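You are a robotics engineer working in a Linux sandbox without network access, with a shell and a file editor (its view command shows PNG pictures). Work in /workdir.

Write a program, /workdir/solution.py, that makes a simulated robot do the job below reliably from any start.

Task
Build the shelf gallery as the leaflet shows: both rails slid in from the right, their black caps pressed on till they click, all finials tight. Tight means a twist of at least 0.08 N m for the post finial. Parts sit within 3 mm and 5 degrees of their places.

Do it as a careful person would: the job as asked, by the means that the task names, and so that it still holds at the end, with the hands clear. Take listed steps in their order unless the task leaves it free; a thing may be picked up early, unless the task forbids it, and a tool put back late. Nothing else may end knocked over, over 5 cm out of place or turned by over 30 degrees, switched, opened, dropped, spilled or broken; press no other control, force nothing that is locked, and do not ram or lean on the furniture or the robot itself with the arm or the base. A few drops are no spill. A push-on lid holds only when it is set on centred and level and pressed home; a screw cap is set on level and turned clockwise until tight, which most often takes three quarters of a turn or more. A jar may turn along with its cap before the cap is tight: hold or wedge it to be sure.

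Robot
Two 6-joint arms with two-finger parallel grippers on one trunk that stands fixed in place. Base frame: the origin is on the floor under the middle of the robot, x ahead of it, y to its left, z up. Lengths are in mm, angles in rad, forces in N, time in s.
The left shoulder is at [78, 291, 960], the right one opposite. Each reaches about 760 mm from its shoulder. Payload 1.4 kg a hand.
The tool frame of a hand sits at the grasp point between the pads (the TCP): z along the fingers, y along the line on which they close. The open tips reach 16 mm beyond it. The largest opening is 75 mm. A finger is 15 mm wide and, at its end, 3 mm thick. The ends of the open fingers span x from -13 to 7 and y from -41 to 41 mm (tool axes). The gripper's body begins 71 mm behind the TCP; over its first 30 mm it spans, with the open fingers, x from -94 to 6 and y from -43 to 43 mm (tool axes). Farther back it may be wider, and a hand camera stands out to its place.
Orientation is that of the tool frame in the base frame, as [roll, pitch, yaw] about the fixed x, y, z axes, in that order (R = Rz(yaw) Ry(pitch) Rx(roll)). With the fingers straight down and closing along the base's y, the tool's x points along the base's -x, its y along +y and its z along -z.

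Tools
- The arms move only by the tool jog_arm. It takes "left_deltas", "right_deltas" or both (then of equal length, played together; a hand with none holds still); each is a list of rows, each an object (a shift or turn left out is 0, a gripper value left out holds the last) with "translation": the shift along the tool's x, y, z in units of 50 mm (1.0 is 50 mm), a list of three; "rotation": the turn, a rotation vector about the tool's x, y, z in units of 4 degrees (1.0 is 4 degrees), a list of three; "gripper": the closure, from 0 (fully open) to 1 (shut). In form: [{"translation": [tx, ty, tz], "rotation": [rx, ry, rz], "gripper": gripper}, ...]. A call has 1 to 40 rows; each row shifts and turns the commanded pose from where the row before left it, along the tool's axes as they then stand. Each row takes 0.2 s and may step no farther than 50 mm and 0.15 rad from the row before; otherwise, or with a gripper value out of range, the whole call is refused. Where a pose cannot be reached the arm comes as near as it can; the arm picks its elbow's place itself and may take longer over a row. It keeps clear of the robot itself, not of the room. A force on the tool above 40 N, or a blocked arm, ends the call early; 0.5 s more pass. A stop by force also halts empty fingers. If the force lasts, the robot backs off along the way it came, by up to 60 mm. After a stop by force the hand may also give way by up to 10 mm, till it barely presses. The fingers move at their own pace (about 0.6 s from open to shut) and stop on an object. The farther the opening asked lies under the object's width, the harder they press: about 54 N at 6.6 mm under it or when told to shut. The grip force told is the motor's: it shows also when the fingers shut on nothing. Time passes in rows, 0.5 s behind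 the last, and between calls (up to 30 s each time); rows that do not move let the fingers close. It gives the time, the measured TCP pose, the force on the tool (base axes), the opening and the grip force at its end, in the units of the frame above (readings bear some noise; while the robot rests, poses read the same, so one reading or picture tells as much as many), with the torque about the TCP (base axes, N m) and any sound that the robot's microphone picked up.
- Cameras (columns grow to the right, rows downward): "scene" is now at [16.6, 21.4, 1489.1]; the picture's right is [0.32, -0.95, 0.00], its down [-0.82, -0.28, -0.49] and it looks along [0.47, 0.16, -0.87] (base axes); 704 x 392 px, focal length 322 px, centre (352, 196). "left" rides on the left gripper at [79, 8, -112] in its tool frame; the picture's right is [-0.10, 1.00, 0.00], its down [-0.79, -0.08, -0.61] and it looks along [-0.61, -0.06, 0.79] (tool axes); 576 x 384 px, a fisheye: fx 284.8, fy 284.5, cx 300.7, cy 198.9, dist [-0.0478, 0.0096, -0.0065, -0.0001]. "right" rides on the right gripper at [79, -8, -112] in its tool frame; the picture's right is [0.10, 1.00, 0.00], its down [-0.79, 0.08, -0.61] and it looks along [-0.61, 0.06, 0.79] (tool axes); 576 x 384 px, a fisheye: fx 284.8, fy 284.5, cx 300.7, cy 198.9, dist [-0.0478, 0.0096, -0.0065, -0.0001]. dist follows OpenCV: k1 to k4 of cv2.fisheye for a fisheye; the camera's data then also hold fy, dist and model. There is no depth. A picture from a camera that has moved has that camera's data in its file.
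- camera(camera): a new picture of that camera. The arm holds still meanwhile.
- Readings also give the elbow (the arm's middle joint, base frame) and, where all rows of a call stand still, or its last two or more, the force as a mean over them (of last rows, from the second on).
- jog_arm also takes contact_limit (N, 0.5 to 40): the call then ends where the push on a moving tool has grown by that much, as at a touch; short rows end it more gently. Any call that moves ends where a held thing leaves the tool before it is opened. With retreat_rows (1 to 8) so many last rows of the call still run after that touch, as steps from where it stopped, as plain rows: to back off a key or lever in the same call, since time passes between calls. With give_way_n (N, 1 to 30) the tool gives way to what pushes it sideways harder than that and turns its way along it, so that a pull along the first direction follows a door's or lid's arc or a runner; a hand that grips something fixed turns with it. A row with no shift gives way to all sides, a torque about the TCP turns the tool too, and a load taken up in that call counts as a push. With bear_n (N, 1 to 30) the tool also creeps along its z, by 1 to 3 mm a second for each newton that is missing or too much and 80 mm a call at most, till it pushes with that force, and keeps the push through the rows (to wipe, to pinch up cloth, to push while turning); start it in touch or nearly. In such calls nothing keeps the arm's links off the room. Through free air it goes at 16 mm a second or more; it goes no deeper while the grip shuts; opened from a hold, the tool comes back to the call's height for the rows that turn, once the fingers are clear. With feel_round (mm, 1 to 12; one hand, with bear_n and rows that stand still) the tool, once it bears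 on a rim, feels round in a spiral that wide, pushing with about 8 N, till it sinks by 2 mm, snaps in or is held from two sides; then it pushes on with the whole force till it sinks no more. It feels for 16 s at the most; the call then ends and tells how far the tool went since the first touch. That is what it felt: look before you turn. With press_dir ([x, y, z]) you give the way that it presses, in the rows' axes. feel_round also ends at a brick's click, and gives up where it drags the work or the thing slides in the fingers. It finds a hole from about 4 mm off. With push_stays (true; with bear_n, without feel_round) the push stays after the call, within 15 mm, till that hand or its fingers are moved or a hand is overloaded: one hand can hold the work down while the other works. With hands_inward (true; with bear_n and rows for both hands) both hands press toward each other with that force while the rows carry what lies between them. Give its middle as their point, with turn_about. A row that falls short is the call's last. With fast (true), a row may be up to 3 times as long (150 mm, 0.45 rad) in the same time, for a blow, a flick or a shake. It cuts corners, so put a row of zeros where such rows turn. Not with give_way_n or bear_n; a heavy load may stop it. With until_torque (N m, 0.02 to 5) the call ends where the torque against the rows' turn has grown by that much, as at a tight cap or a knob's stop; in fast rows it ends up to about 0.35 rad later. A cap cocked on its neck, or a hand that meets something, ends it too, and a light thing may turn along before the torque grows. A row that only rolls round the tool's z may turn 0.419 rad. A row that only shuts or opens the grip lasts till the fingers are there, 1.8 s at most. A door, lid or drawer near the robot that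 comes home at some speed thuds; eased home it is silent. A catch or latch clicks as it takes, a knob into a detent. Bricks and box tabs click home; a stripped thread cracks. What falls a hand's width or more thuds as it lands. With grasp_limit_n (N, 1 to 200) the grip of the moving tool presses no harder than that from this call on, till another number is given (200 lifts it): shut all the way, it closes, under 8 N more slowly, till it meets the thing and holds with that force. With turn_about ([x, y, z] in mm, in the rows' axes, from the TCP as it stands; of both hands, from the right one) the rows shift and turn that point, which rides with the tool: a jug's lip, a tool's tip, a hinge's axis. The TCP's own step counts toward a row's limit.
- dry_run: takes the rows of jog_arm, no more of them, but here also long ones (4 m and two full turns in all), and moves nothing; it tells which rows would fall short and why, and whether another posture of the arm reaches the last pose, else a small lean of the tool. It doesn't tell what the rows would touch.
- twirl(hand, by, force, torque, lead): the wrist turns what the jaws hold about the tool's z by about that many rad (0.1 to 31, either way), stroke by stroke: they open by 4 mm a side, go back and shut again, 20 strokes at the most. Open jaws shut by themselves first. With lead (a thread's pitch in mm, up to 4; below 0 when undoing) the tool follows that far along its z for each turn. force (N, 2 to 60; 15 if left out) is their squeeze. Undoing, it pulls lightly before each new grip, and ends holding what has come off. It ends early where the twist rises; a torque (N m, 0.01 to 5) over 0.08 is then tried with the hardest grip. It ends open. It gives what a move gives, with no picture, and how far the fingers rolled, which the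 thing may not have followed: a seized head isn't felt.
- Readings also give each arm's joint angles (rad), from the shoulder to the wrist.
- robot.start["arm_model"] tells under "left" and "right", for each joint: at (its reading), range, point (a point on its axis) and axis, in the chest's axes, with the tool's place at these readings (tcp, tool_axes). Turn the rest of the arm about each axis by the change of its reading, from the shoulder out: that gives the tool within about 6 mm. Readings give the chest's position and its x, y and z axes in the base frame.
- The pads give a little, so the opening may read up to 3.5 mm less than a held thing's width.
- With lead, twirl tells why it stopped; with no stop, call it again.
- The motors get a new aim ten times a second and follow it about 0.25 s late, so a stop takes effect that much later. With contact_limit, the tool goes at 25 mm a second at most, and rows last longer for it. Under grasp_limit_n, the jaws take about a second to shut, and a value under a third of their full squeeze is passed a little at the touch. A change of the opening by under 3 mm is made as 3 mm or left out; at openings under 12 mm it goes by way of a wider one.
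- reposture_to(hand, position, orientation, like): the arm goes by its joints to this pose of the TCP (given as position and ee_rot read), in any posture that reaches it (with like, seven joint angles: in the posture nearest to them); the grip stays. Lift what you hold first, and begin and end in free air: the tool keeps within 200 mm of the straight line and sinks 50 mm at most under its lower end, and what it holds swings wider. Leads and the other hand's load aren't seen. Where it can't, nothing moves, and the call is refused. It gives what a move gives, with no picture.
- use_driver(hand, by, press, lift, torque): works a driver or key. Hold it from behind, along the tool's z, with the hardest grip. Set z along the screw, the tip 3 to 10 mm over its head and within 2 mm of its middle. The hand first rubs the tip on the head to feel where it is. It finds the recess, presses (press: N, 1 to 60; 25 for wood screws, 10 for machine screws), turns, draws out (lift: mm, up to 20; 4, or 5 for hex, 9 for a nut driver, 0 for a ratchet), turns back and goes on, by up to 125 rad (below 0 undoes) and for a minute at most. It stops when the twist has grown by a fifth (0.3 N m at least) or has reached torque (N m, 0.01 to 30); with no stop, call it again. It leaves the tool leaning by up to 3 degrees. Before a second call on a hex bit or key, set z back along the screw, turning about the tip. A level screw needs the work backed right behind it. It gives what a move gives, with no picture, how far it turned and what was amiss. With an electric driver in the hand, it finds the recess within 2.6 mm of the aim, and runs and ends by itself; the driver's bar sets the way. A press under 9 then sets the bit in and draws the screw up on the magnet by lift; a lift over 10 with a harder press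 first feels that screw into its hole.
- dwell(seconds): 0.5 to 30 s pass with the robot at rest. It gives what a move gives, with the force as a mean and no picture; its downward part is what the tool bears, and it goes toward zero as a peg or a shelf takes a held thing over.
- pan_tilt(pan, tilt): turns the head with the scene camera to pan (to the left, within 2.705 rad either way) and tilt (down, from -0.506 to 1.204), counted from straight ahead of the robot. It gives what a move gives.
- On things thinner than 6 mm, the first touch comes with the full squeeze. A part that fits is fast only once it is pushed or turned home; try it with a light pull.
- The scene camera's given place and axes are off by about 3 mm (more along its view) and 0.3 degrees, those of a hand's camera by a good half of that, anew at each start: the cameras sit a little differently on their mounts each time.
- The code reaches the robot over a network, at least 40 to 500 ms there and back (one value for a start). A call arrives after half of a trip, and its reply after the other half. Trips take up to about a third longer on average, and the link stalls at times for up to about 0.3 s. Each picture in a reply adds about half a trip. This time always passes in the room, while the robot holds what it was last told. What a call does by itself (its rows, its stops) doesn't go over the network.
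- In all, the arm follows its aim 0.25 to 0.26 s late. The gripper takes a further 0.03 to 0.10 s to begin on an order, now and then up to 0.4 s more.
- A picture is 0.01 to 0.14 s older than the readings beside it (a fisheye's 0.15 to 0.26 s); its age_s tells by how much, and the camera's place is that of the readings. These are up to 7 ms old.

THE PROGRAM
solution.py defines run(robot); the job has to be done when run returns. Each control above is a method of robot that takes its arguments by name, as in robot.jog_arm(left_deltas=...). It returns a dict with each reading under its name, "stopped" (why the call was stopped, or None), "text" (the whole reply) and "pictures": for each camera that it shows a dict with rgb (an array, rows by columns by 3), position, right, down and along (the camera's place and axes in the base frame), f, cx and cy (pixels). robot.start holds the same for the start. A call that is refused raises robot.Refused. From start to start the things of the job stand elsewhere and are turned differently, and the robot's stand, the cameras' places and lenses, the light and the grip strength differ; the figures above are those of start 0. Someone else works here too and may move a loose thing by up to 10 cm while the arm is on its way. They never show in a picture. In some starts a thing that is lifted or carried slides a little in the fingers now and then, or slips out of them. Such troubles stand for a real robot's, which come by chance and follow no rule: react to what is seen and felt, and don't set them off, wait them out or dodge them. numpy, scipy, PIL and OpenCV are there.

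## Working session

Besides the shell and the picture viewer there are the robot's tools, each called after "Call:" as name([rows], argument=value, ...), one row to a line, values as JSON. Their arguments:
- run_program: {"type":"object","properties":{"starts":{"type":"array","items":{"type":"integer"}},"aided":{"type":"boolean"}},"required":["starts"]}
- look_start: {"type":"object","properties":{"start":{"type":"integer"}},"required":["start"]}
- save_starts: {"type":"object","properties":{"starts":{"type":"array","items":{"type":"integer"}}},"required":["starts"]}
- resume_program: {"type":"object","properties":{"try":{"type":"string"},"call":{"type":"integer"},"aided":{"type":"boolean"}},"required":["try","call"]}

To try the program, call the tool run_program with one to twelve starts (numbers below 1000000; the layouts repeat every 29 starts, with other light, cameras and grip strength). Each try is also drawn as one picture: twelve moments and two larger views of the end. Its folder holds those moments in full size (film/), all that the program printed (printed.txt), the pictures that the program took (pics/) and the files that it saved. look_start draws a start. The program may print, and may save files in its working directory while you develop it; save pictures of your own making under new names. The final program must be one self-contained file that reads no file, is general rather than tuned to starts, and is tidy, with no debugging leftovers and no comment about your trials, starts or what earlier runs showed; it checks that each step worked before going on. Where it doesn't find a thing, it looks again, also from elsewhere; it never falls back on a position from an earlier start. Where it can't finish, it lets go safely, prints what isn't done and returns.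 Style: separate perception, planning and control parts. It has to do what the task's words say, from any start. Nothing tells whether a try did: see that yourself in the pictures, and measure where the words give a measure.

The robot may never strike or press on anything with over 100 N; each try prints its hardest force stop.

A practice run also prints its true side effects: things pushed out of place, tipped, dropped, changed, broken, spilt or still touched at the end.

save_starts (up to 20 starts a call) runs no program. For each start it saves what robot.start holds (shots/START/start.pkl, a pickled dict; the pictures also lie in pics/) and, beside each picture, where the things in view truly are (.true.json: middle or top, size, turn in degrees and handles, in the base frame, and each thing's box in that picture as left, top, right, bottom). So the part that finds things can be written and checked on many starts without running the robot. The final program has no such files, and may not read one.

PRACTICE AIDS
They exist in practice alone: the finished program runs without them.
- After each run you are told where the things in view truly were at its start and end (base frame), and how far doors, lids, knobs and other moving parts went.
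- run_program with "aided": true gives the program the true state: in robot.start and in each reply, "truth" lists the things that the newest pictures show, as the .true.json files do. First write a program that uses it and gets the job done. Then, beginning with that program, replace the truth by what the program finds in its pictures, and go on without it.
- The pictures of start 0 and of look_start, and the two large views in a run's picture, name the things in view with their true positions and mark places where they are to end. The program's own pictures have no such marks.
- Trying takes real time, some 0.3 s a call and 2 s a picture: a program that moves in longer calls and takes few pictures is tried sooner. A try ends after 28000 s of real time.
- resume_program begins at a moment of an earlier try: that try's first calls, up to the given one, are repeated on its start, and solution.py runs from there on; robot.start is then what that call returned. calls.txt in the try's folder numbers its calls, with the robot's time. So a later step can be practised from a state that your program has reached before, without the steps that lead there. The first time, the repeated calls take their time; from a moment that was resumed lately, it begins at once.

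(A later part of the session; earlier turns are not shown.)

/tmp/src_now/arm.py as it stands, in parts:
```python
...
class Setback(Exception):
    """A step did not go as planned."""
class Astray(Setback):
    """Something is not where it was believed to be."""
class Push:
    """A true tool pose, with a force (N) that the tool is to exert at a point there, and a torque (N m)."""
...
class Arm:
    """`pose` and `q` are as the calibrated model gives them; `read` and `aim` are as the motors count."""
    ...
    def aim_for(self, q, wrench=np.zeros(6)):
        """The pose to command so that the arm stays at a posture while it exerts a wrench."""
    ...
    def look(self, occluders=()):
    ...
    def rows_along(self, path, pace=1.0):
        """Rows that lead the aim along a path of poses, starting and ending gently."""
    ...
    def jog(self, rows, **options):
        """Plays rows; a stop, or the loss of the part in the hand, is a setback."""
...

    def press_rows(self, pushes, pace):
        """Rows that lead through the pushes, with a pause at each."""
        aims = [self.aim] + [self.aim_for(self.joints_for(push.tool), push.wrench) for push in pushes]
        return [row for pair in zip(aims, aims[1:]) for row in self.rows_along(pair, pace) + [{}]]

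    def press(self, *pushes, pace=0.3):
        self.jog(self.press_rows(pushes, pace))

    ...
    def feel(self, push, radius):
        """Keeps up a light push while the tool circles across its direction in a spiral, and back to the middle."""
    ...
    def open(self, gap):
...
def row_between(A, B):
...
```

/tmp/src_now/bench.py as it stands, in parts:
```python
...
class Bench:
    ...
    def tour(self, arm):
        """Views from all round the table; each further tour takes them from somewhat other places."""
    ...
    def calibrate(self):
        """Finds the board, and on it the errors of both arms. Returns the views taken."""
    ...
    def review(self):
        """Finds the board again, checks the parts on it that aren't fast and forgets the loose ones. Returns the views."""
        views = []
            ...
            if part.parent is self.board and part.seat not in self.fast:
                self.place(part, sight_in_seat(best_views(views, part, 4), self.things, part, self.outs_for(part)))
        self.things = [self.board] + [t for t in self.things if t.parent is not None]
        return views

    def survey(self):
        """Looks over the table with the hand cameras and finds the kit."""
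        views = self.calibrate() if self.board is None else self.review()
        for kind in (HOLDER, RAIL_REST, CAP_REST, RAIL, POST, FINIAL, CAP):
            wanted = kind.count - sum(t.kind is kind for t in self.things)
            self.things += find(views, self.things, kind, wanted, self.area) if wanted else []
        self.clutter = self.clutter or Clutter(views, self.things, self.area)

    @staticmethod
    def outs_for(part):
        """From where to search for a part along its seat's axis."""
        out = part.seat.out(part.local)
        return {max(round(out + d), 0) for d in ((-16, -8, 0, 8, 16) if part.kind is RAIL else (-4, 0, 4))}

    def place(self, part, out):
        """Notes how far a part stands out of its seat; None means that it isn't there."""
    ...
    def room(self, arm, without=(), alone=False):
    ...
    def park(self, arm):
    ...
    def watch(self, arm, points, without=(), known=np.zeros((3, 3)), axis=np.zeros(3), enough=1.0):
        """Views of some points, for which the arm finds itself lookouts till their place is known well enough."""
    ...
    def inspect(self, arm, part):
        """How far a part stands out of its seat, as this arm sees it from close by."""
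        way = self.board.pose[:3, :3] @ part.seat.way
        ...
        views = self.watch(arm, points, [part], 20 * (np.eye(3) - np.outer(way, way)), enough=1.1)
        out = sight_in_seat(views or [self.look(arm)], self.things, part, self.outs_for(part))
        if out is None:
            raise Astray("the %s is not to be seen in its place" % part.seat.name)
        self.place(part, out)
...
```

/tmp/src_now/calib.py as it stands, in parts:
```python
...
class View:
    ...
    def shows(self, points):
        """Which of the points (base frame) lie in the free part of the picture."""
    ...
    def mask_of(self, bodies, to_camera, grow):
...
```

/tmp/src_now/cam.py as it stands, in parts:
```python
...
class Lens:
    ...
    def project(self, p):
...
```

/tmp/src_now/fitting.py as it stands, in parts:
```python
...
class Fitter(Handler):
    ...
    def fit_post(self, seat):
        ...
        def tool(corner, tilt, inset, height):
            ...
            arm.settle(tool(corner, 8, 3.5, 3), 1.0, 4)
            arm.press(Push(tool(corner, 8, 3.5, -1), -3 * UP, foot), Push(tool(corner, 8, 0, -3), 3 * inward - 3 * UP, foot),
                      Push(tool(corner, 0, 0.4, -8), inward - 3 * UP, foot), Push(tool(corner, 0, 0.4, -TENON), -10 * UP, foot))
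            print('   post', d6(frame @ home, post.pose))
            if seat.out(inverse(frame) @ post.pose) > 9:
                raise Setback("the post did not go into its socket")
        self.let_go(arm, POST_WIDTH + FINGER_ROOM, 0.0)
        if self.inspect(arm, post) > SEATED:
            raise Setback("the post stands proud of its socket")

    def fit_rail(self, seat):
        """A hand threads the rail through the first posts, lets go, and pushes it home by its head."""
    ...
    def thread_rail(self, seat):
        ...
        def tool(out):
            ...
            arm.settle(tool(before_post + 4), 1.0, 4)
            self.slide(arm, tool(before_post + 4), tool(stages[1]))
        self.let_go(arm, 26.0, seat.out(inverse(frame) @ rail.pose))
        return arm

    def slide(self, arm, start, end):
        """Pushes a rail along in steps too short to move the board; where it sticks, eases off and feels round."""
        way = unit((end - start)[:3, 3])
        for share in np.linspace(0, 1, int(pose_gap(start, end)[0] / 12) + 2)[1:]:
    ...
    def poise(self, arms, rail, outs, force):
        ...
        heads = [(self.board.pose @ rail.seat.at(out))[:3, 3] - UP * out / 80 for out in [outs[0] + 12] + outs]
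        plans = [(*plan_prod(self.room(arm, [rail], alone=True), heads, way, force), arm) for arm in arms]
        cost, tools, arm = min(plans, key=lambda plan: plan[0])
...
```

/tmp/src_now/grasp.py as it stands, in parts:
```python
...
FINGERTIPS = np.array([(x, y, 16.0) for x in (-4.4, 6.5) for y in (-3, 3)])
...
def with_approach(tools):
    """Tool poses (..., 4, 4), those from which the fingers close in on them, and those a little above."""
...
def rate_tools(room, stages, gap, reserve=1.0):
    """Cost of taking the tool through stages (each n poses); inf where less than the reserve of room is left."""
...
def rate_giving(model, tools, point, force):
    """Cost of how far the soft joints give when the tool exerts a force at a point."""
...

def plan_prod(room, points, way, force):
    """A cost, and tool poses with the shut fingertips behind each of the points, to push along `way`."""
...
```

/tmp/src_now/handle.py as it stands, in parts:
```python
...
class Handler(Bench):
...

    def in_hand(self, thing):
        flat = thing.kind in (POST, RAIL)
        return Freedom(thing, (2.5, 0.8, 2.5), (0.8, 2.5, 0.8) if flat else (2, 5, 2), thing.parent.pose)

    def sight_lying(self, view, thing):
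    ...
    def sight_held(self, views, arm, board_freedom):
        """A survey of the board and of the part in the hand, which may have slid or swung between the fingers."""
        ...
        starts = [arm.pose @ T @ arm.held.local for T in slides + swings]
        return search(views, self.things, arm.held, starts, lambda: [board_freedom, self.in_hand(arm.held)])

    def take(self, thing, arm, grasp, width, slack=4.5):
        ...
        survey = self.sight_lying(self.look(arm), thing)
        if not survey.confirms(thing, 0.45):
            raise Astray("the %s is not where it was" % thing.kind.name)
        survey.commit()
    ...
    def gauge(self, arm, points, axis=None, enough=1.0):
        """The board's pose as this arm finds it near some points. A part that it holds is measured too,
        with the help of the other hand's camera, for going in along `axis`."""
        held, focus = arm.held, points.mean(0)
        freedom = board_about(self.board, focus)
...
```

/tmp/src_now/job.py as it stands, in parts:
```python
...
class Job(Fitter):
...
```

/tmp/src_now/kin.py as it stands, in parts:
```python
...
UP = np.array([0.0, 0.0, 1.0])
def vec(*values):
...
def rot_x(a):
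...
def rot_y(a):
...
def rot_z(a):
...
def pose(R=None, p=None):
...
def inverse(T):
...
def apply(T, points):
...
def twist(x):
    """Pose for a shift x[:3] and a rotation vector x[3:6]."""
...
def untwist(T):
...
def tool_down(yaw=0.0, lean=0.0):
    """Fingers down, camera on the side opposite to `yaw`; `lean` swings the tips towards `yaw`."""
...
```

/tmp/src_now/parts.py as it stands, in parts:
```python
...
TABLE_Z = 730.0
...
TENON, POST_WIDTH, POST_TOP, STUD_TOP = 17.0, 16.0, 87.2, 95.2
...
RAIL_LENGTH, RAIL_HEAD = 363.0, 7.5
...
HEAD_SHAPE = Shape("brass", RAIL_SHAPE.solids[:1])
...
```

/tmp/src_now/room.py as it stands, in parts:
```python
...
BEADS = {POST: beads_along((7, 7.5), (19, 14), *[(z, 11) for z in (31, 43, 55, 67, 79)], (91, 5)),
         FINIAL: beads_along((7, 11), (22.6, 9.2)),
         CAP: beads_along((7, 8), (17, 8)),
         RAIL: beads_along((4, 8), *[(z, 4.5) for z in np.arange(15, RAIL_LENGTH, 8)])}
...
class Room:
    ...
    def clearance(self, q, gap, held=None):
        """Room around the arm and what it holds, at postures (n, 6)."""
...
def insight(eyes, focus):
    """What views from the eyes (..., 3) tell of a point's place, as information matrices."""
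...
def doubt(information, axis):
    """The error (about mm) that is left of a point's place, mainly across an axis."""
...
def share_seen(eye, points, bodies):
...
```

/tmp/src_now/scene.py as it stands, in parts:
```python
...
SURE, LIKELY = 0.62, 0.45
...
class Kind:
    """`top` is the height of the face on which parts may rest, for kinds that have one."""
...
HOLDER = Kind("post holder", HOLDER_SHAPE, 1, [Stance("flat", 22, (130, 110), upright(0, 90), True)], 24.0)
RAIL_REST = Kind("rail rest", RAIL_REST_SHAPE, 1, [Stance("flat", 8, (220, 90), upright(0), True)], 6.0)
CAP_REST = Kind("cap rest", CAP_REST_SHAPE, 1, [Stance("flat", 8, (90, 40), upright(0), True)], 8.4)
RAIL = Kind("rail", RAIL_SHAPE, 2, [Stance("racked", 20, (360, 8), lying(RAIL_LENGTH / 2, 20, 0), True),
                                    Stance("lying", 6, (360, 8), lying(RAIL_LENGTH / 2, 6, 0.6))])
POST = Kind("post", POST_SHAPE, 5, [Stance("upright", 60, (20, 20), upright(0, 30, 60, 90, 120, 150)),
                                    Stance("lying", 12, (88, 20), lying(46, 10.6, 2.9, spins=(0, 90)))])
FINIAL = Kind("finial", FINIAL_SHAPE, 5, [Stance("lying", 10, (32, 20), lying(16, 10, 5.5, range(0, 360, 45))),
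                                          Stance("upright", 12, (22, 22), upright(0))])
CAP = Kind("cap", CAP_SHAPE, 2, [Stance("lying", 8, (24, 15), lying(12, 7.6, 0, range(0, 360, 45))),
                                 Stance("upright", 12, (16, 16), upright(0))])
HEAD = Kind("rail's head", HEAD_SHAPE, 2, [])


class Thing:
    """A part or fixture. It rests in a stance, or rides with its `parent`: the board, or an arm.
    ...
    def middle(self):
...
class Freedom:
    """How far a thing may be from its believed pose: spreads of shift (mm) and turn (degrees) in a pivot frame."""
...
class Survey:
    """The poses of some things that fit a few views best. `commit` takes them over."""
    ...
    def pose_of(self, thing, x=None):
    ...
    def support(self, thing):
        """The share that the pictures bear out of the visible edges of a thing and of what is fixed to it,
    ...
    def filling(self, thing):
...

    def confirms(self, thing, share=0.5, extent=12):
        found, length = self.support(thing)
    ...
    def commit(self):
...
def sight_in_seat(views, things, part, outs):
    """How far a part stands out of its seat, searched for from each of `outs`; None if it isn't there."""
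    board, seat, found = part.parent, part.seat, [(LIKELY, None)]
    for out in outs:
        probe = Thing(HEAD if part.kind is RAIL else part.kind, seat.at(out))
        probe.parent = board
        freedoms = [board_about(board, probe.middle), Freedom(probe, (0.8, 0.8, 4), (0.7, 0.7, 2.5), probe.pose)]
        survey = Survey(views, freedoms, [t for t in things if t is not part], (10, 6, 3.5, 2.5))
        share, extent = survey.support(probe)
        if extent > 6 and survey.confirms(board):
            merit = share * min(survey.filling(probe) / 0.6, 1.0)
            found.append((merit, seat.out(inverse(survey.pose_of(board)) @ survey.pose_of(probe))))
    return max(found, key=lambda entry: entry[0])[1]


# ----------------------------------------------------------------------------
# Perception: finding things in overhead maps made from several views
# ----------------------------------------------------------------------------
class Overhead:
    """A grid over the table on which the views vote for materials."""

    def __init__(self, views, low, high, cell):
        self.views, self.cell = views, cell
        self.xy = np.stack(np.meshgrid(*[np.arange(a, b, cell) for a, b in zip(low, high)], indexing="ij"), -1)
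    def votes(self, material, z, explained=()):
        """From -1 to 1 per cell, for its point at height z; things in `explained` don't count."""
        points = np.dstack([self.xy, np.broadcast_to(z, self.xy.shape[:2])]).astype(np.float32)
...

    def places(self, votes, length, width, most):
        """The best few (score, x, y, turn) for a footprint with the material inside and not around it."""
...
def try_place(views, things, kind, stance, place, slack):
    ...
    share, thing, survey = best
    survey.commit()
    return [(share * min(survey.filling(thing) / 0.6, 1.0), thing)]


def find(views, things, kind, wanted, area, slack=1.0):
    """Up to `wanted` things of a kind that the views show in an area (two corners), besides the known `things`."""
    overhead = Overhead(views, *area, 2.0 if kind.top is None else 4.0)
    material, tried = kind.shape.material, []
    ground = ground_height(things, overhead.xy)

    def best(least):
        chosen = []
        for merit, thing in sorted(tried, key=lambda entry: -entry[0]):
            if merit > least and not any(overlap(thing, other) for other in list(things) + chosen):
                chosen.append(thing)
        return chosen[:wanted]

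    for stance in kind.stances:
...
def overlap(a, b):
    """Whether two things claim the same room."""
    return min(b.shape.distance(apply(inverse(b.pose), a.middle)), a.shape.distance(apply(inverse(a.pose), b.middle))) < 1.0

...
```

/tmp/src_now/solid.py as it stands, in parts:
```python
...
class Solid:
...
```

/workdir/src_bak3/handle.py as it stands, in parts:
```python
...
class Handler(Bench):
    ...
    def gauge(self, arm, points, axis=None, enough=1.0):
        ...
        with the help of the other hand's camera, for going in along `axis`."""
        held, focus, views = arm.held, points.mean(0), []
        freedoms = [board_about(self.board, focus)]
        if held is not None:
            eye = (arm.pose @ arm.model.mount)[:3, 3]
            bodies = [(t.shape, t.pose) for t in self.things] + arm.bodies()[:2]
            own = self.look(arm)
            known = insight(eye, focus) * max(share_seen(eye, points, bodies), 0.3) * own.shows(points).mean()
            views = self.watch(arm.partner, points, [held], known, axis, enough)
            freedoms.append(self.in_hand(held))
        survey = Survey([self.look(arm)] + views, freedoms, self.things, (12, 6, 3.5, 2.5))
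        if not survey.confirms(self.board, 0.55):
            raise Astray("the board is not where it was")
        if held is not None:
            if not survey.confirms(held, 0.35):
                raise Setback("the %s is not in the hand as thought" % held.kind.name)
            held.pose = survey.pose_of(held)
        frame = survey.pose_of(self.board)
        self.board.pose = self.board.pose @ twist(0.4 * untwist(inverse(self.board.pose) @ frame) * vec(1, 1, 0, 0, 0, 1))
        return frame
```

View /workdir/v/a.png

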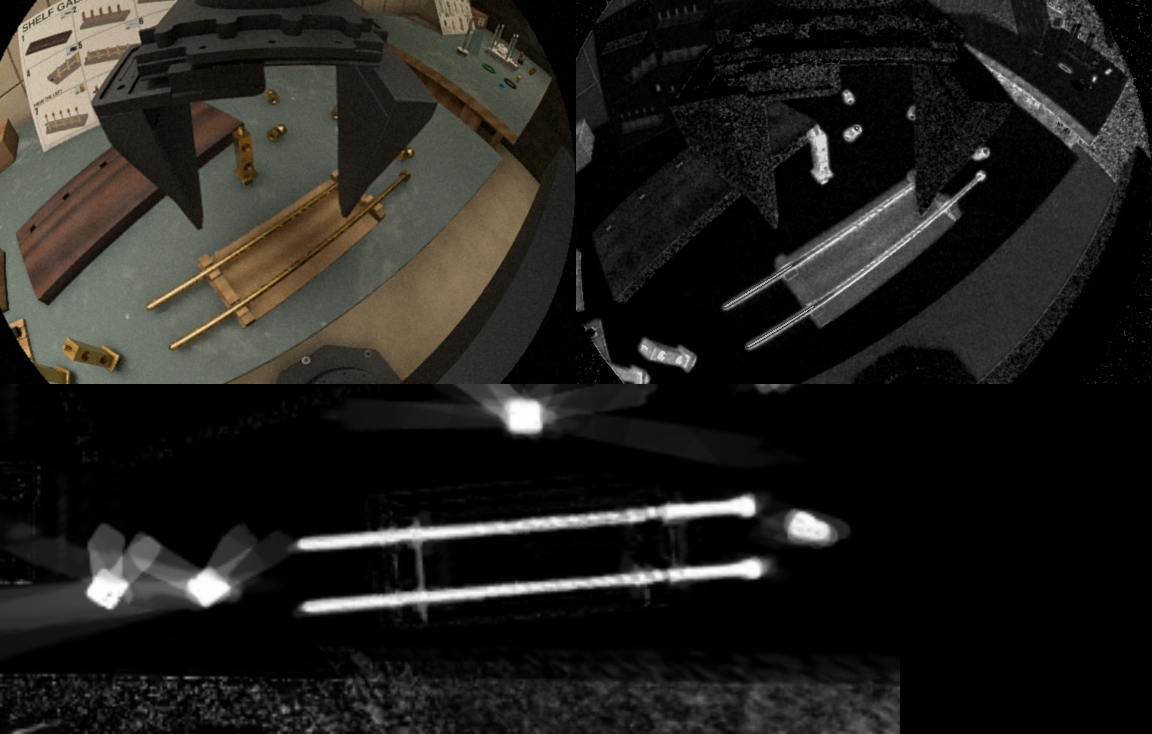

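```bash
cd /workdir
sed -n 1,25p wl.py; python - <<'E'
from ed import sub
sub('src/scene.py','''class Overhead:
    """A grid over the table on which the views vote for materials."""
''','''def vote(views, material, points, explained=()):
    """From -1 to 1 for each of the points (m, n, 3): whether the views show the material there.

    What is seen of the bodies in `explained` doesn't count."""
    total, weight = 0.0, 0.02
    for view in views:
        clear = 1 - np.maximum(view.picture.blocked, view.mask_of(explained, view.from_base, 2))
        clear[[0, -1]], clear[:, [0, -1]] = 0, 0
        seen = apply(view.from_base, points)
        uv = view.lens.project(seen)
        w = read_along(clear, uv) * (seen[..., 2] > 0) * (300 / np.linalg.norm(seen, axis=-1).clip(200)) ** 2
        total = total + w * (2 * read_along(view.picture.looks_like(material), uv) - 1)
        weight = weight + w
    return (total / weight).astype(np.float32)


def solidity(views, thing):
    """The vote for the least convincing third of a part's axis."""
    votes = np.sort(vote(views, thing.shape.material, apply(thing.pose, BEADS[thing.kind][None, :, :3]))[0])
    return votes[:math.ceil(len(votes) / 3)].mean()


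class Overhead:
    """A grid over the table on which the views vote for materials."""
''')
s=open('src/scene.py').read()
a=s.index('        """From -1 to 1 per cell'); b=s.index('    def places(self')
s=s[:a]+'''        return vote(self.views, material, np.dstack([self.xy, np.broadcast_to(z, self.xy.shape[:2])]), explained)

'''+s[b:]
open('src/scene.py','w').write(s)
E
```

```text
from layouts import *
class FlatClutter:
    def __init__(s,x): s.x=x
    def height(s,xy): return TABLE_Z+np.clip((xy[...,0]-s.x)*1.4,0,270)*(np.abs(xy[...,1]-s.y)<230)
KINDS={'oak shelf board':(BOARD,12),'post holder':(HOLDER,12),'rail rest':(RAIL_REST,10),'end cap rest':(CAP_REST,5),'gallery rail':(RAIL,181.5),'gallery post':(POST,48),'post finial':(FINIAL,16),'rail end cap':(CAP,12)}
def world(s):
    by=layout(s); things=[]
    for n,(kind,z) in KINDS.items():
        for t in by.get(n,[]):
            T=truthpose(t,z); st=kind.stances[0]
            if kind.top is None:
                ly=abs(T[2,2])<0.5; st=[x for x in kind.stances if (x.name=='upright')!=ly][0]
                if ly: T[:3,:3]=rot_z(math.atan2(T[1,2],T[0,2]))@rot_y(math.acos(T[2,2]))
            things.append(Thing(kind,T,st))
    B=things[0].pose; c=FlatClutter(max(B[0,3]+170,max(t.middle[0] for t in things if abs(t.middle[1]-B[1,3])<230)+30)); c.y=B[1,3]
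    front=min(t.middle[0] for t in things)-45
    return things,c,(vec(front-15,-600),vec(front+715,700))
```

```bash
cd /workdir && cat > t41.py <<'E'
from rs import *
import sys,time
sys.path.insert(0,'.')
import layouts
NAMES={'gallery rail':RAIL,'gallery post':POST,'post finial':FINIAL,'rail end cap':CAP}
def truths(start):
    by=layouts.layout(start%29); return {k:[np.array(t['centre']) for t in by.get(n,[])] for n,k in NAMES.items()}
rows=[]
for run in sys.argv[1:]:
    cks=sorted(int(f.split('_')[-1][:-4]) for f in glob.glob(f'runs/{run}/ck_*.pkl')); b=state(run,'ck_%d.pkl'%cks[0]); V=tour_views(run,b,cks[0]); TR=truths(int(run.split('start')[1]))
    things=[t for t in b.things if t.kind.top is not None]
    for kind in (RAIL,POST,FINIAL,CAP):
        ov=Overhead(V,*b.area,2.0); ground=ground_height(things,ov.xy)
        for st in kind.stances:
            vt=ov.votes(kind.shape.material,st.level+(TABLE_Z if st.on_table else ground),[(t.shape,t.pose) for t in things if t.shape.material==kind.shape.material])
            for pl in ov.places(vt,*st.footprint,kind.count+2):
                for m,t in try_place(V,things,kind,st,pl,1.0):
                    d=min(np.linalg.norm((t.middle-c)*[1,1,2.5]) for c in TR[kind]) if TR[kind] else 999
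                    rows.append((run,kind.name,st.name,pl[0],m,solidity(V,t),d))
        things+=[t for t in b.things if t.kind is kind]
pickle.dump(rows,open('/tmp/t41_%s.pkl'%sys.argv[1],'wb'))
E
(python t41.py 036_start{29,31,33,34,35,36} & python t41.py 036_start{37,39,41,45,54} 035_start{13,20} ; wait); python - <<'E'
import pickle,glob,numpy as np
R=sum([pickle.load(open(f,'rb')) for f in glob.glob('/tmp/t41_*.pkl')],[])
for k in ('rail','post','finial','cap'):
    T=[r for r in R if r[1]==k and r[6]<14]; F=[r for r in R if r[1]==k and r[6]>=14]
    print(k,len(T),len(F))
    print(' true low merit',' '.join('%s %.2f/%.2f'%(r[2][0],r[4],r[5]) for r in sorted(T,key=lambda r:r[4])[:9]))
    print(' true low solid',' '.join('%s %.2f/%.2f'%(r[2][0],r[4],r[5]) for r in sorted(T,key=lambda r:r[5])[:9]))
    print(' false high',' '.join('%s %.2f/%.2f(%d)'%(r[2][0],r[4],r[5],r[6]) for r in sorted(F,key=lambda r:-r[4])[:14]))
E
```

```text
rail 35 26
 true low merit l 0.54/0.56 r 0.55/0.96 r 0.58/0.89 r 0.61/0.74 l 0.61/0.58 r 0.62/0.63 r 0.63/0.89 l 0.64/0.58 l 0.64/0.75
 true low solid l 0.72/0.31 l 0.71/0.41 l 0.66/0.48 l 0.68/0.51 l 0.54/0.56 l 0.61/0.58 l 0.64/0.58 l 0.64/0.61 r 0.62/0.63
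 false high l 0.79/0.38(18) r 0.78/0.95(14) l 0.76/0.48(24) l 0.75/0.38(17) l 0.73/0.33(16) l 0.71/0.52(17) l 0.71/0.12(15) l 0.70/0.46(14) l 0.67/0.30(14) l 0.66/0.51(16) r 0.65/0.92(14) l 0.65/0.23(19) l 0.65/0.42(15) l 0.63/0.13(28)
post 72 105
 true low merit u 0.42/0.04 u 0.45/0.82 u 0.64/0.53 u 0.70/0.84 u 0.70/0.95 u 0.71/0.11 u 0.72/0.79 u 0.72/0.80 u 0.72/0.82
 true low solid u 0.42/0.04 u 0.81/0.10 u 0.71/0.11 u 0.82/0.15 u 0.85/0.18 u 0.76/0.52 u 0.64/0.53 u 0.83/0.55 u 0.75/0.58
 false high u 0.88/0.85(17) l 0.85/0.90(14) u 0.83/0.79(14) u 0.82/0.85(15) u 0.82/0.85(17) u 0.82/0.95(15) u 0.80/0.86(14) u 0.79/0.99(14) u 0.76/0.99(14) l 0.48/0.02(155) l 0.45/-0.07(99) l 0.40/-0.07(520) l 0.38/-0.17(466) l 0.36/0.24(130)
finial 79 92
 true low merit u 0.28/-0.19 u 0.32/0.96 u 0.33/0.96 u 0.33/0.94 u 0.35/0.63 u 0.35/0.93 u 0.39/0.94 u 0.40/0.97 u 0.40/0.97
 true low solid u 0.28/-0.19 u 0.35/0.63 u 0.48/0.66 l 0.75/0.79 u 0.44/0.80 l 0.75/0.84 l 0.87/0.84 l 0.59/0.85 u 0.42/0.85
 false high l 0.84/0.88(14) l 0.83/0.97(14) l 0.82/0.99(14) l 0.80/0.94(14) u 0.68/0.79(483) u 0.66/0.97(671) l 0.65/0.98(15) l 0.64/0.99(700) u 0.63/0.94(470) u 0.60/0.99(485) l 0.58/0.92(767) u 0.56/0.82(383) l 0.53/1.00(636) l 0.52/0.16(589)
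cap 39 49
 true low merit u 0.42/0.51 u 0.44/0.94 u 0.45/0.97 u 0.45/0.77 u 0.47/0.93 u 0.47/0.67 u 0.48/0.54 u 0.51/0.87 u 0.51/0.81
 true low solid u 0.42/0.51 u 0.48/0.54 l 0.89/0.56 l 0.91/0.57 u 0.47/0.67 l 0.96/0.71 l 0.94/0.71 l 0.96/0.72 u 0.45/0.77
 false high l 0.95/0.73(14) l 0.95/0.99(15) l 0.94/0.51(15) l 0.93/0.84(15) u 0.65/0.94(21) l 0.64/-0.28(277) u 0.62/0.70(17) l 0.61/0.97(213) u 0.59/0.85(14) u 0.57/0.85(16) l 0.57/0.72(435) u 0.54/0.86(21) u 0.52/0.82(18) u 0.48/0.71(14)
```

```bash
cd /workdir && python - <<'E'
import pickle,glob,numpy as np
R=sum([pickle.load(open(f,'rb')) for f in glob.glob('/tmp/t41_*.pkl')],[])
print([(r[0][-2:],r[1][0],r[2][0],'%.2f %.2f %.2f %d'%r[3:]) for r in R if r[6]>60 and r[4]>0.5 and r[1]!='rail'])
print([(r[0][-2:],r[1][0],r[2][0],'%.2f %.2f %.2f %d'%r[3:]) for r in R if r[6]<20 and r[5]<0.3 and r[1]=='post'])
print([(r[0][-2:],r[2][0],'%.2f %.2f %.2f %d'%r[3:]) for r in R if r[6]>30 and r[1]=='rail'])
E
grep -h SURVEY runs/036_start*/log.txt | grep -vE "'rail': 2, 'post': 5, 'finial': 5, 'cap': 2" | cut -c1-130 | sed "s/'board': 1, //"
```

```text
[('37', 'f', 'l', '0.33 0.64 0.99 700'), ('39', 'f', 'l', '0.38 0.50 0.59 533'), ('39', 'f', 'u', '0.36 0.60 0.99 485'), ('54', 'c', 'l', '0.40 0.61 0.97 213'), ('13', 'f', 'u', '0.37 0.68 0.79 483'), ('20', 'f', 'l', '0.32 0.53 1.00 636'), ('20', 'f', 'u', '0.37 0.63 0.94 470'), ('29', 'f', 'u', '0.36 0.51 0.92 509'), ('29', 'f', 'u', '0.36 0.66 0.97 671'), ('33', 'f', 'l', '0.35 0.58 0.92 767'), ('33', 'c', 'l', '0.38 0.57 0.72 435'), ('34', 'f', 'l', '0.35 0.52 0.16 589'), ('34', 'f', 'u', '0.36 0.56 0.82 383'), ('34', 'c', 'l', '0.46 0.64 -0.28 277')]
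[('41', 'p', 'u', '0.79 0.85 0.18 3'), ('33', 'p', 'u', '0.41 0.27 -0.06 15'), ('34', 'p', 'u', '0.56 0.82 0.15 6'), ('34', 'p', 'u', '0.54 0.71 0.11 6'), ('34', 'p', 'u', '0.39 0.81 0.10 10'), ('36', 'p', 'u', '0.48 0.42 0.04 8')]
[('39', 'r', '0.31 0.13 -0.68 417'), ('39', 'r', '0.25 0.15 -0.83 248'), ('39', 'l', '0.20 0.14 -0.45 423'), ('54', 'r', '0.21 0.22 -0.87 259'), ('13', 'l', '0.26 0.56 -0.05 51'), ('34', 'r', '0.21 0.37 -0.65 195'), ('34', 'l', '0.31 0.45 -0.24 48'), ('35', 'r', '0.26 0.22 -0.85 258'), ('35', 'r', '0.22 0.26 -0.82 249'), ('36', 'r', '0.20 0.35 -0.91 205'), ('36', 'r', '0.20 0.29 -0.97 250')]
[702] SURVEY {'post holder': 1, 'rail rest': 1, 'cap rest': 1, 'rail': 2, 'post': 5, 'finial': 2, 'cap': 2} board [487
[783] SURVEY {'post holder': 1, 'rail rest': 1, 'cap rest': 1, 'rail': 2, 'post': 5, 'finial': 2, 'cap': 2} board [487
[435] SURVEY {'post holder': 1, 'rail rest': 1, 'cap rest': 1, 'rail': 1, 'post': 5, 'finial': 5, 'cap': 2} board [505
[558] SURVEY {'post holder': 1, 'rail rest': 1, 'cap rest': 1, 'rail': 1, 'post': 5, 'finial': 5, 'cap': 2} board [506
[499] SURVEY {'post holder': 1, 'rail rest': 1, 'cap rest': 1, 'rail': 2, 'post': 5, 'finial': 4, 'cap': 2} board [399
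[720] SURVEY {'post holder': 1, 'rail rest': 1, 'cap rest': 1, 'rail': 2, 'post': 5, 'finial': 3, 'cap': 2} board [392
[536] SURVEY {'post holder': 1, 'rail rest': 1, 'cap rest': 1, 'rail': 2, 'post': 5, 'finial': 4, 'cap': 2} board [460
[699] SURVEY {'post holder': 1, 'rail rest': 1, 'cap rest': 1, 'rail': 2, 'post': 5, 'finial': 3, 'cap': 2} board [457
[400] SURVEY {'post holder': 1, 'rail rest': 1, 'cap rest': 1, 'rail': 2, 'post': 5, 'finial': 4, 'cap': 2} board [445
[36] SURVEY {'post holder': 1, 'rail rest': 1, 'cap rest': 1, 'rail': 2, 'post': 4, 'finial': 5, 'cap': 2} board [403.
[426] SURVEY {'post holder': 1, 'rail rest': 1, 'cap rest': 1, 'rail': 2, 'post': 4, 'finial': 5, 'cap': 2} board [404
[586] SURVEY {'post holder': 1, 'rail rest': 1, 'cap rest': 1, 'rail': 2, 'post': 5, 'finial': 5, 'cap': 1} board [403
[668] SURVEY {'post holder': 1, 'rail rest': 1, 'cap rest': 1, 'rail': 2, 'post': 4, 'finial': 5, 'cap': 2} board [404
[446] SURVEY {'post holder': 1, 'rail rest': 1, 'cap rest': 1, 'rail': 2, 'post': 5, 'finial': 4, 'cap': 2} board [491
[656] SURVEY {'post holder': 1, 'rail rest': 1, 'cap rest': 1, 'rail': 2, 'post': 5, 'finial': 4, 'cap': 2} board [497
```

```bash
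cd /workdir && ls runs/036_start29/ck_*; cat runs/036_start29/printed.txt | head; timeout 300 python - <<'E'
from rs import *
import time,resource
run='036_start29'; ck=sorted(int(f.split('_')[-1][:-4]) for f in glob.glob(f'runs/{run}/ck_*.pkl'))[-1]
b=state(run,'ck_%d.pkl'%ck); V=tour_views(run,b,288)
things=[b.board]+[t for t in b.things if t.parent is not None]
for kind in (HOLDER, RAIL_REST, CAP_REST, RAIL, POST, FINIAL, CAP):
    t=time.time(); w=kind.count-sum(t.kind is kind for t in things); f=find(V,things,kind,w,b.area); things+=f; P(kind.name,w,len(f),'%.1f'%(time.time()-t),resource.getrusage(0).ru_maxrss//1000,'MB')
E
```

```text
runs/036_start29/ck_129.pkl
runs/036_start29/ck_161.pkl
runs/036_start29/ck_196.pkl
runs/036_start29/ck_36.pkl
post holder 1 1 0.2 273 MB
rail rest 1 1 0.2 275 MB
cap rest 1 1 0.2 275 MB
rail 2 2 3.3 327 MB
post 3 3 2.9 327 MB
finial 5 5 2.4 327 MB
cap 2 2 1.1 340 MB
```

```bash
cd /workdir && python - <<'E'
from ed import sub
# ---- perception
sub('src/scene.py','''    """The vote for the least convincing third of a part's axis."""
    votes = np.sort(vote(views, thing.shape.material, apply(thing.pose, BEADS[thing.kind][None, :, :3]))[0])
''','''    """The vote for the least convincing third of a part's axis, or for a fixture's middle."""
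    points = BEADS[thing.kind][:, :3] if thing.kind in BEADS else [thing.shape.middle]
    votes = np.sort(vote(views, thing.shape.material, apply(thing.pose, points)[None])[0])
''')
sub('src/scene.py','''    survey.commit()
    return [(share * min(survey.filling(thing) / 0.6, 1.0), thing)]
''','''    survey.commit()
    merit = survey.merit(thing)
    if kind is RAIL:
        thing.pose = max((thing.pose, thing.pose @ END_FOR_END), key=lambda T: head_evidence(views, things, T))
        merit = (merit + solidity(views, thing)) / 2
    return [(merit, thing)]


def head_evidence(views, things, T):
    """Above zero where the views show a rail's head at T, below where they show that there is none."""
    head = Thing(HEAD, T)
    chosen = best_views(views, head, 4)
    if not chosen:
        return 0.0
    survey = Survey(chosen, [Freedom(head, (1, 1, 3), (1, 1, 1), T)], things)
    return (survey.merit(head) - 0.3) * survey.support(head)[1]
''')
sub('src/scene.py','''    def confirms(self, thing, share=0.5, extent=12):''','''    def merit(self, thing):
        return self.support(thing)[0] * min(self.filling(thing) / 0.6, 1.0)

    def confirms(self, thing, share=0.5, extent=12):''')
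sub('src/scene.py','''HEAD = Kind("rail's head", HEAD_SHAPE, 2, [])
''','''HEAD = Kind("rail's head", HEAD_SHAPE, 2, [])
END_FOR_END = pose(rot_x(math.pi), UP * RAIL_LENGTH)
''')
sub('src/scene.py','''apply(inverse(a.pose), b.middle))) < 1.0''','''apply(inverse(a.pose), b.middle))) < 3.0''')
sub('src/scene.py','''        probe.parent = board
        freedoms = [board_about(board, probe.middle), Freedom(probe, (0.8, 0.8, 4), (0.7, 0.7, 2.5), probe.pose)]
        survey = Survey(views, freedoms, [t for t in things if t is not part], (10, 6, 3.5, 2.5))
        share, extent = survey.support(probe)
        if extent > 6 and survey.confirms(board):
            merit = share * min(survey.filling(probe) / 0.6, 1.0)
            found.append((merit, seat.out(inverse(survey.pose_of(board)) @ survey.pose_of(probe))))
    return max(found, key=lambda entry: entry[0])[1]
''','''        probe.parent = board
        chosen, play = best_views(views, probe, 4), 0.8 + out / 80
        if chosen:
            freedoms = [board_about(board, probe.middle), Freedom(probe, (play, play, 4), (0.7, 0.7, 2.5), probe.pose)]
            survey = Survey(chosen, freedoms, [t for t in things if t is not part], (10, 6, 3.5, 2.5))
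            if survey.support(probe)[1] > 6 and survey.confirms(board):
                found.append((survey.merit(probe), seat.out(inverse(survey.pose_of(board)) @ survey.pose_of(probe))))
    return max(found, key=lambda entry: entry[0])[1]


def locate_in_seat(views, things, part):
    """Like `sight_in_seat`, from near where the part is believed to be; a rail is then sought all along its way."""
    out, step = part.seat.out(part.local), 8 if part.kind is RAIL else 4
    found = sight_in_seat(views, things, part, {max(round(out + step * k), 0) for k in range(-2, 3)})
    if found is None and part.kind is RAIL:
        found = sight_in_seat(views, things, part, range(0, 270, step))
    return found
''')
sub('src/scene.py','''    board, seat, found = part.parent, part.seat, [(LIKELY, None)]''','''    board, seat, found = part.parent, part.seat, [(0.5 if part.kind is RAIL else LIKELY, None)]''')
# ---- bench
sub('src/bench.py','''                self.place(part, sight_in_seat(best_views(views, part, 4), self.things, part, self.outs_for(part)))
        self.things = [self.board] + [t for t in self.things if t.parent is not None]
        return views
''','''                self.place(part, locate_in_seat(views, self.things, part))
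        return views
''')
sub('src/bench.py','''"""Finds the board again, checks the parts on it that aren't fast and forgets the loose ones. Returns the views."""''','''"""Finds the board again and checks the parts on it that aren't fast. Returns the views taken."""''')
sub('src/bench.py','''        """Looks over the table with the hand cameras and finds the kit."""
        views = self.calibrate() if self.board is None else self.review()
        for kind in (HOLDER, RAIL_REST, CAP_REST, RAIL, POST, FINIAL, CAP):
            wanted = kind.count - sum(t.kind is kind for t in self.things)
            self.things += find(views, self.things, kind, wanted, self.area) if wanted else []
        self.clutter = self.clutter or Clutter(views, self.things, self.area)

    @staticmethod
    def outs_for(part):
        """From where to search for a part along its seat's axis."""
        out = part.seat.out(part.local)
        return {max(round(out + d), 0) for d in ((-16, -8, 0, 8, 16) if part.kind is RAIL else (-4, 0, 4))}
''','''        """Looks over the table with the hand cameras and finds the kit.

        A thing that isn't found again keeps its place, unless the views show that it has left."""
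        views = self.calibrate() if self.board is None else self.review()
        loose = [t for t in self.things[1:] if t.parent is None]
        self.things = [t for t in self.things if t not in loose]
        for kind in (HOLDER, RAIL_REST, CAP_REST, RAIL, POST, FINIAL, CAP):
            wanted = kind.count - sum(t.kind is kind for t in self.things)
            found = find(views, self.things, kind, wanted, self.area) if wanted else []
            found += [t for t in loose if t.kind is kind and solidity(views, t) > -0.2 and not any(overlap(t, f) for f in found)]
            self.things += found[:wanted]
        self.clutter = self.clutter or Clutter(views, self.things, self.area)
''')
sub('src/bench.py','''        out = sight_in_seat(views or [self.look(arm)], self.things, part, self.outs_for(part))
        if out is None:
''','''        out = locate_in_seat(views or [self.look(arm)], self.things, part)
        if out is None and arm.partner.held is None:
            self.park(arm)
            out = locate_in_seat(self.watch(arm.partner, points, [part], enough=1.3), self.things, part)
        if out is None:
''')
sub('src/bench.py','''        """How far a part stands out of its seat, as this arm sees it from close by."""''','''        """How far a part stands out of its seat, as this arm, or else the other, sees it from close by."""''')
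# ---- handle
sub('src/handle.py','''    def in_hand(self, thing):
        flat = thing.kind in (POST, RAIL)
        return Freedom(thing, (2.5, 0.8, 2.5), (0.8, 2.5, 0.8) if flat else (2, 5, 2), thing.parent.pose)
''','''    def in_hand(self, thing, lone_view):
        """The hand's own camera can hardly tell how far off the part is."""
        turn, arm = (0.8, 2.5, 0.8) if thing.kind in (POST, RAIL) else (2, 5, 2), thing.parent
        sight = arm.pose @ pose(rot_y(math.atan2(-arm.model.mount[0, 3], -arm.model.mount[2, 3])))
        return Freedom(thing, (2.5, 0.8, 0.8 if lone_view else 2.5), turn, sight)
''')
sub('src/handle.py','''lambda: [board_freedom, self.in_hand(arm.held)])''','''lambda: [board_freedom, self.in_hand(arm.held, len(views) == 1)])''')
sub('src/handle.py','''        if not survey.confirms(thing, 0.45):
''','''        if not (survey.confirms(thing, LIKELY) or survey.confirms(thing, 0.3) and survey.filling(thing) > 0.75):
''')
s=open('src/handle.py').read()
a=s.index('        held, focus = arm.held, points.mean(0)')
s=s[:a]+'''        held, focus, views = arm.held, points.mean(0), []
        if held is not None:
            eye = (arm.pose @ arm.model.mount)[:3, 3]
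            bodies = [(t.shape, t.pose) for t in self.things] + arm.bodies()[:2]
            known = insight(eye, focus) * max(share_seen(eye, points, bodies), 0.3) * self.look(arm).shows(points).mean()
            views = self.watch(arm.partner, points, [held], known, axis, enough)
        views.insert(0, self.look(arm))
        for _ in range(4):
            freedom = board_about(self.board, focus)
            survey = self.sight_held(views, arm, freedom) if held else Survey(views, [freedom], self.things, (12, 6, 3.5, 2.5))
            frame = survey.pose_of(self.board)
            change = untwist(inverse(self.board.pose) @ frame) * vec(1, 1, 0, 0, 0, 1)
            moved = np.linalg.norm(change[:2]) > 5 or abs(change[5]) > 0.01
            self.board.pose = self.board.pose @ twist(change * (1 if moved else 0.4))
            if not moved:
                break
        if not survey.confirms(self.board, 0.55):
            raise Astray("the board is not where it was")
        if held is not None:
            if not survey.confirms(held, 0.42):
                raise Setback("the %s is not in the hand as thought" % held.kind.name)
            held.pose = survey.pose_of(held)
        return frame
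'''
open('src/handle.py','w').write(s)
# ---- fitting
sub('src/fitting.py','''            arm.press(Push(tool(corner, 8, 3.5, -1), -3 * UP, foot), Push(tool(corner, 8, 0, -3), 3 * inward - 3 * UP, foot),
                      Push(tool(corner, 0, 0.4, -8), inward - 3 * UP, foot), Push(tool(corner, 0, 0.4, -TENON), -10 * UP, foot))
            print('   post', d6(frame @ home, post.pose))
            if seat.out(inverse(frame) @ post.pose) > 9:
                raise Setback("the post did not go into its socket")
''','''            arm.press(Push(tool(corner, 8, 3.5, -1), -3 * UP, foot), Push(tool(corner, 8, 0, -3), 3 * inward - 3 * UP, foot),
                      Push(tool(corner, 0, 0.4, -8), inward - 3 * UP, foot), pause=4)
            print('   post in', d6(frame @ home, post.pose))
            if seat.out(inverse(frame) @ post.pose) > TENON - 3:
                arm.feel(Push(tool(corner, 0, 0.4, -3), -3 * UP, foot), 5.0)
            arm.press(*[Push(tool(corner, 0, 0.4, -TENON), -force * UP, foot) for force in (8, 2)], pause=2)
            print('   post', d6(frame @ home, post.pose))
            if seat.out(inverse(frame) @ post.pose) > 8:
                raise Setback("the post did not go into its socket")
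''')
sub('src/arm.py','''    def press_rows(self, pushes, pace):
        """Rows that lead through the pushes, with a pause at each."""''','''    def press_rows(self, pushes, pace, pause=1):
        """Rows that lead through the pushes, with a pause of some rows at each."""''')
sub('src/arm.py','''self.rows_along(pair, pace) + [{}]]''','''self.rows_along(pair, pace) + [{}] * pause]''')
sub('src/arm.py','''    def press(self, *pushes, pace=0.3):
        self.jog(self.press_rows(pushes, pace))''','''    def press(self, *pushes, pace=0.3, pause=1):
        self.jog(self.press_rows(pushes, pace, pause))''')
sub('src/fitting.py','''            self.slide(arm, tool(before_post + 4), tool(stages[1]))
''','''            self.slide(arm, tool(before_post + 4), tool(stages[1]))
            holes = apply(frame @ seat.pose, [UP * (RAIL_HEAD + d) for d in (-20, 8, 88)])
            frame = self.gauge(arm, holes, frame[:3, 0], 2.5)
            print('   threaded', apply(inverse(rail.pose) @ frame @ seat.pose, [UP * (RAIL_HEAD + d) for d in (8, 88)]))
            if np.abs(apply(inverse(rail.pose) @ frame @ seat.pose, [UP * (RAIL_HEAD + d) for d in (8, 88)])[:, :2]).max() > 7:
                raise Astray("the rail missed a post's hole")
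''')
E
grep -n "def rot_y" -A3 src/kin.py >/dev/null; python - <<'E'
import numpy as np,math
m=np.array([79,0,-113.]); a=math.atan2(-m[0],-m[2]); c,s=math.cos(a),math.sin(a); print(np.array([[c,0,s],[0,1,0],[-s,0,c]])[:,2], -m/np.linalg.norm(m))
E
```

```text
[-0.57297547  0.          0.81957251] [-0.57297547 -0.          0.81957251]
```

```bash
cd /workdir && python - <<'E'
from ed import sub
s=open('src/grasp.py').read()
a=s.index('def plan_prod(')
s=s[:a]+'''FINGER_END = np.array([(x, y * (3 + 0.165 * up), 16 - up) for up in np.arange(0, 21, 2.0) for y in (-1, 0, 1)
                       for x in np.linspace(-4.4 - 0.78 * up, 6.5, 6)])


def plan_prod(room, points, way, force, endwise):
    """A cost, and tool poses with the shut fingers behind a rail's head at each of the points, to push along `way`.

    Pushing `endwise` is firmer; the fingers' flank is less apt to lose the head."""
    axes = np.array([tool_down(math.radians(yaw), math.radians(lean)) @ rot_z(math.radians(spin))
                     for yaw in range(0, 360, 12) for lean in range(0, 76, 12) for spin in range(0, 360, 45)])
    axes = axes[axes[:, :, 2] @ way > -0.1]
    ways, centre = way @ axes, FINGERTIPS.mean(0) if endwise else vec(-1.5, 0, 10)
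    ahead = ways @ (FINGER_END - centre).T
    touching = ((FINGER_END - centre) ** 2).sum(1) - ahead ** 2 < 7 ** 2
    reach = axes @ centre + np.outer(np.where(touching, ahead, -np.inf).max(1), way)
    stages = [np.array([pose(R, point - r) for R, r in zip(axes, reach)]) for point in points]
    cost = rate_tools(room, stages + with_approach(stages[0])[1:], 0.0) - 2 * np.abs(ways[:, 2 if endwise else 1])
    usable = np.isfinite(cost)
    cost[usable] += 2 * rate_giving(room.model, stages[-1][usable], points[-1], force * way)
    return cost.min(), [tools[cost.argmin()] for tools in stages]
'''
open('src/grasp.py','w').write(s)
sub('src/fitting.py','''heads, way, force), arm) for arm in arms]''','''heads, way, force, outs[0] < 10), arm) for arm in arms]''')
E
cat > x/extra.py <<'E'

def EXTRA(robot):
    global plan_lookouts, plan_route
    pl=plan_lookouts; pr=plan_route
    def plan_lookouts(room,present,points,bodies,known,axis):
        r=pl(room,present,points,bodies,known,axis); print('   lookouts',room.model.side,'%.2f'%doubt(known,axis),['%.2f'%doubt(k,axis) for _,k in r]); return r
    def plan_route(room,start,goal,gap,held=None):
        r=pr(room,start,goal,gap,held)
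        if r is None: print('   noroute',room.model.side,np.degrees(start),np.degrees(goal),room.clearance(np.array([start,goal]),gap,held))
        return r
    ms=Arm.may_swing
    def ms2(s,P):
        r=ms(s,P)
        if not r:
            aims=[s.aim]+[s.aim_for(q) for q in P[::-(len(P)//40+1)][::-1]]
            print('   mayswing no',np.degrees(P[0]),np.degrees(P[-1]),robot.r.dry_run(**{s.side+'_deltas':[row_between(A,B) for A,B in zip(aims,aims[1:])]})['text'][:600])
        return r
    Arm.may_swing=ms2
    fin=Job.finish
    def fin2(s,seat):
        n=robot.n; r=fin(s,seat)
        if robot.n>n: raise SystemError
        return r
    Job.finish=fin2
E
./bx.sh runs/036_start37 821
```

```text
2843 lines
```

Call:
resume_program(try="036_start37", call=821, aided=true)

```text
start 37: the program ran to its end; ended at 2715 s after 464 calls; force stops 0; side effects: none; picture: runs/039_start37/film.png
truly, at the start (base frame, mm): oak shelf board middle [443.0, 186.0, 742.0], turned -88.0 degrees; gallery post middle [547.0, 429.0, 778.0], turned -80.0 degrees; gallery post middle [581.0, 282.0, 778.0], turned 81.0 degrees; gallery post middle [344.0, 618.0, 778.0], turned 85.0 degrees; gallery post middle [566.0, 355.0, 778.0], turned -121.0 degrees; gallery post middle [314.0, 330.0, 778.0], turned 69.0 degrees; gallery rail middle [245.0, 117.0, 750.0], turned 180.0 degrees; gallery rail middle [295.0, 116.0, 750.0], turned 180.0 degrees; post finial middle [530.0, -54.0, 740.0], turned -173.0 degrees; post finial middle [533.0, -131.0, 740.0], turned -162.0 degrees; post finial middle [537.0, -247.0, 740.0], turned 92.0 degrees; post finial middle [713.0, -135.0, 740.0], turned -123.0 degrees; post finial middle [533.0, -194.0, 740.0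], turned -172.0 degrees; rail end cap middle [294.0, 503.0, 746.0], turned -159.0 degrees; rail end cap middle [341.0, 520.0, 746.0], turned -159.0 degrees; rail rest middle [270.0, 113.0, 740.0], turned -90.0 degrees
truly, at the end (base frame, mm): oak shelf board middle [443.0, 186.0, 742.0], turned -88.0 degrees; gallery post middle [398.0, 184.0, 785.0], turned -90.0 degrees; gallery post middle [393.0, 345.0, 785.0], turned 92.0 degrees; gallery post middle [404.0, 25.0, 785.0], turned -88.0 degrees; gallery post middle [395.0, 264.0, 785.0], turned -88.0 degrees; gallery post middle [401.0, 105.0, 785.0], turned -88.0 degrees; gallery rail middle [398.0, 189.0, 775.0], turned -178.0 degrees; gallery rail middle [398.0, 187.0, 807.0], turned -178.0 degrees; post finial middle [530.0, -54.0, 740.0], turned -173.0 degrees; post finial middle [533.0, -131.0, 740.0], turned -162.0 degrees; post finial middle [404.0, 25.0, 840.0], turned -90.0 degrees; post finial middle [398.0, 184.0, 840.0], turned -138.0 degrees; post finial middle [401.0, 105.0, 840.0], turned 147.0 degrees; rail end cap middle [392.0, 368.0, 775.0], turned -178.0 degrees; rail rest middle [269.0, 113.0, 740.0], turned -90.0 degrees; leaflet middle [758.0, 176.0, 863.0], turned -80.0 degrees
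```

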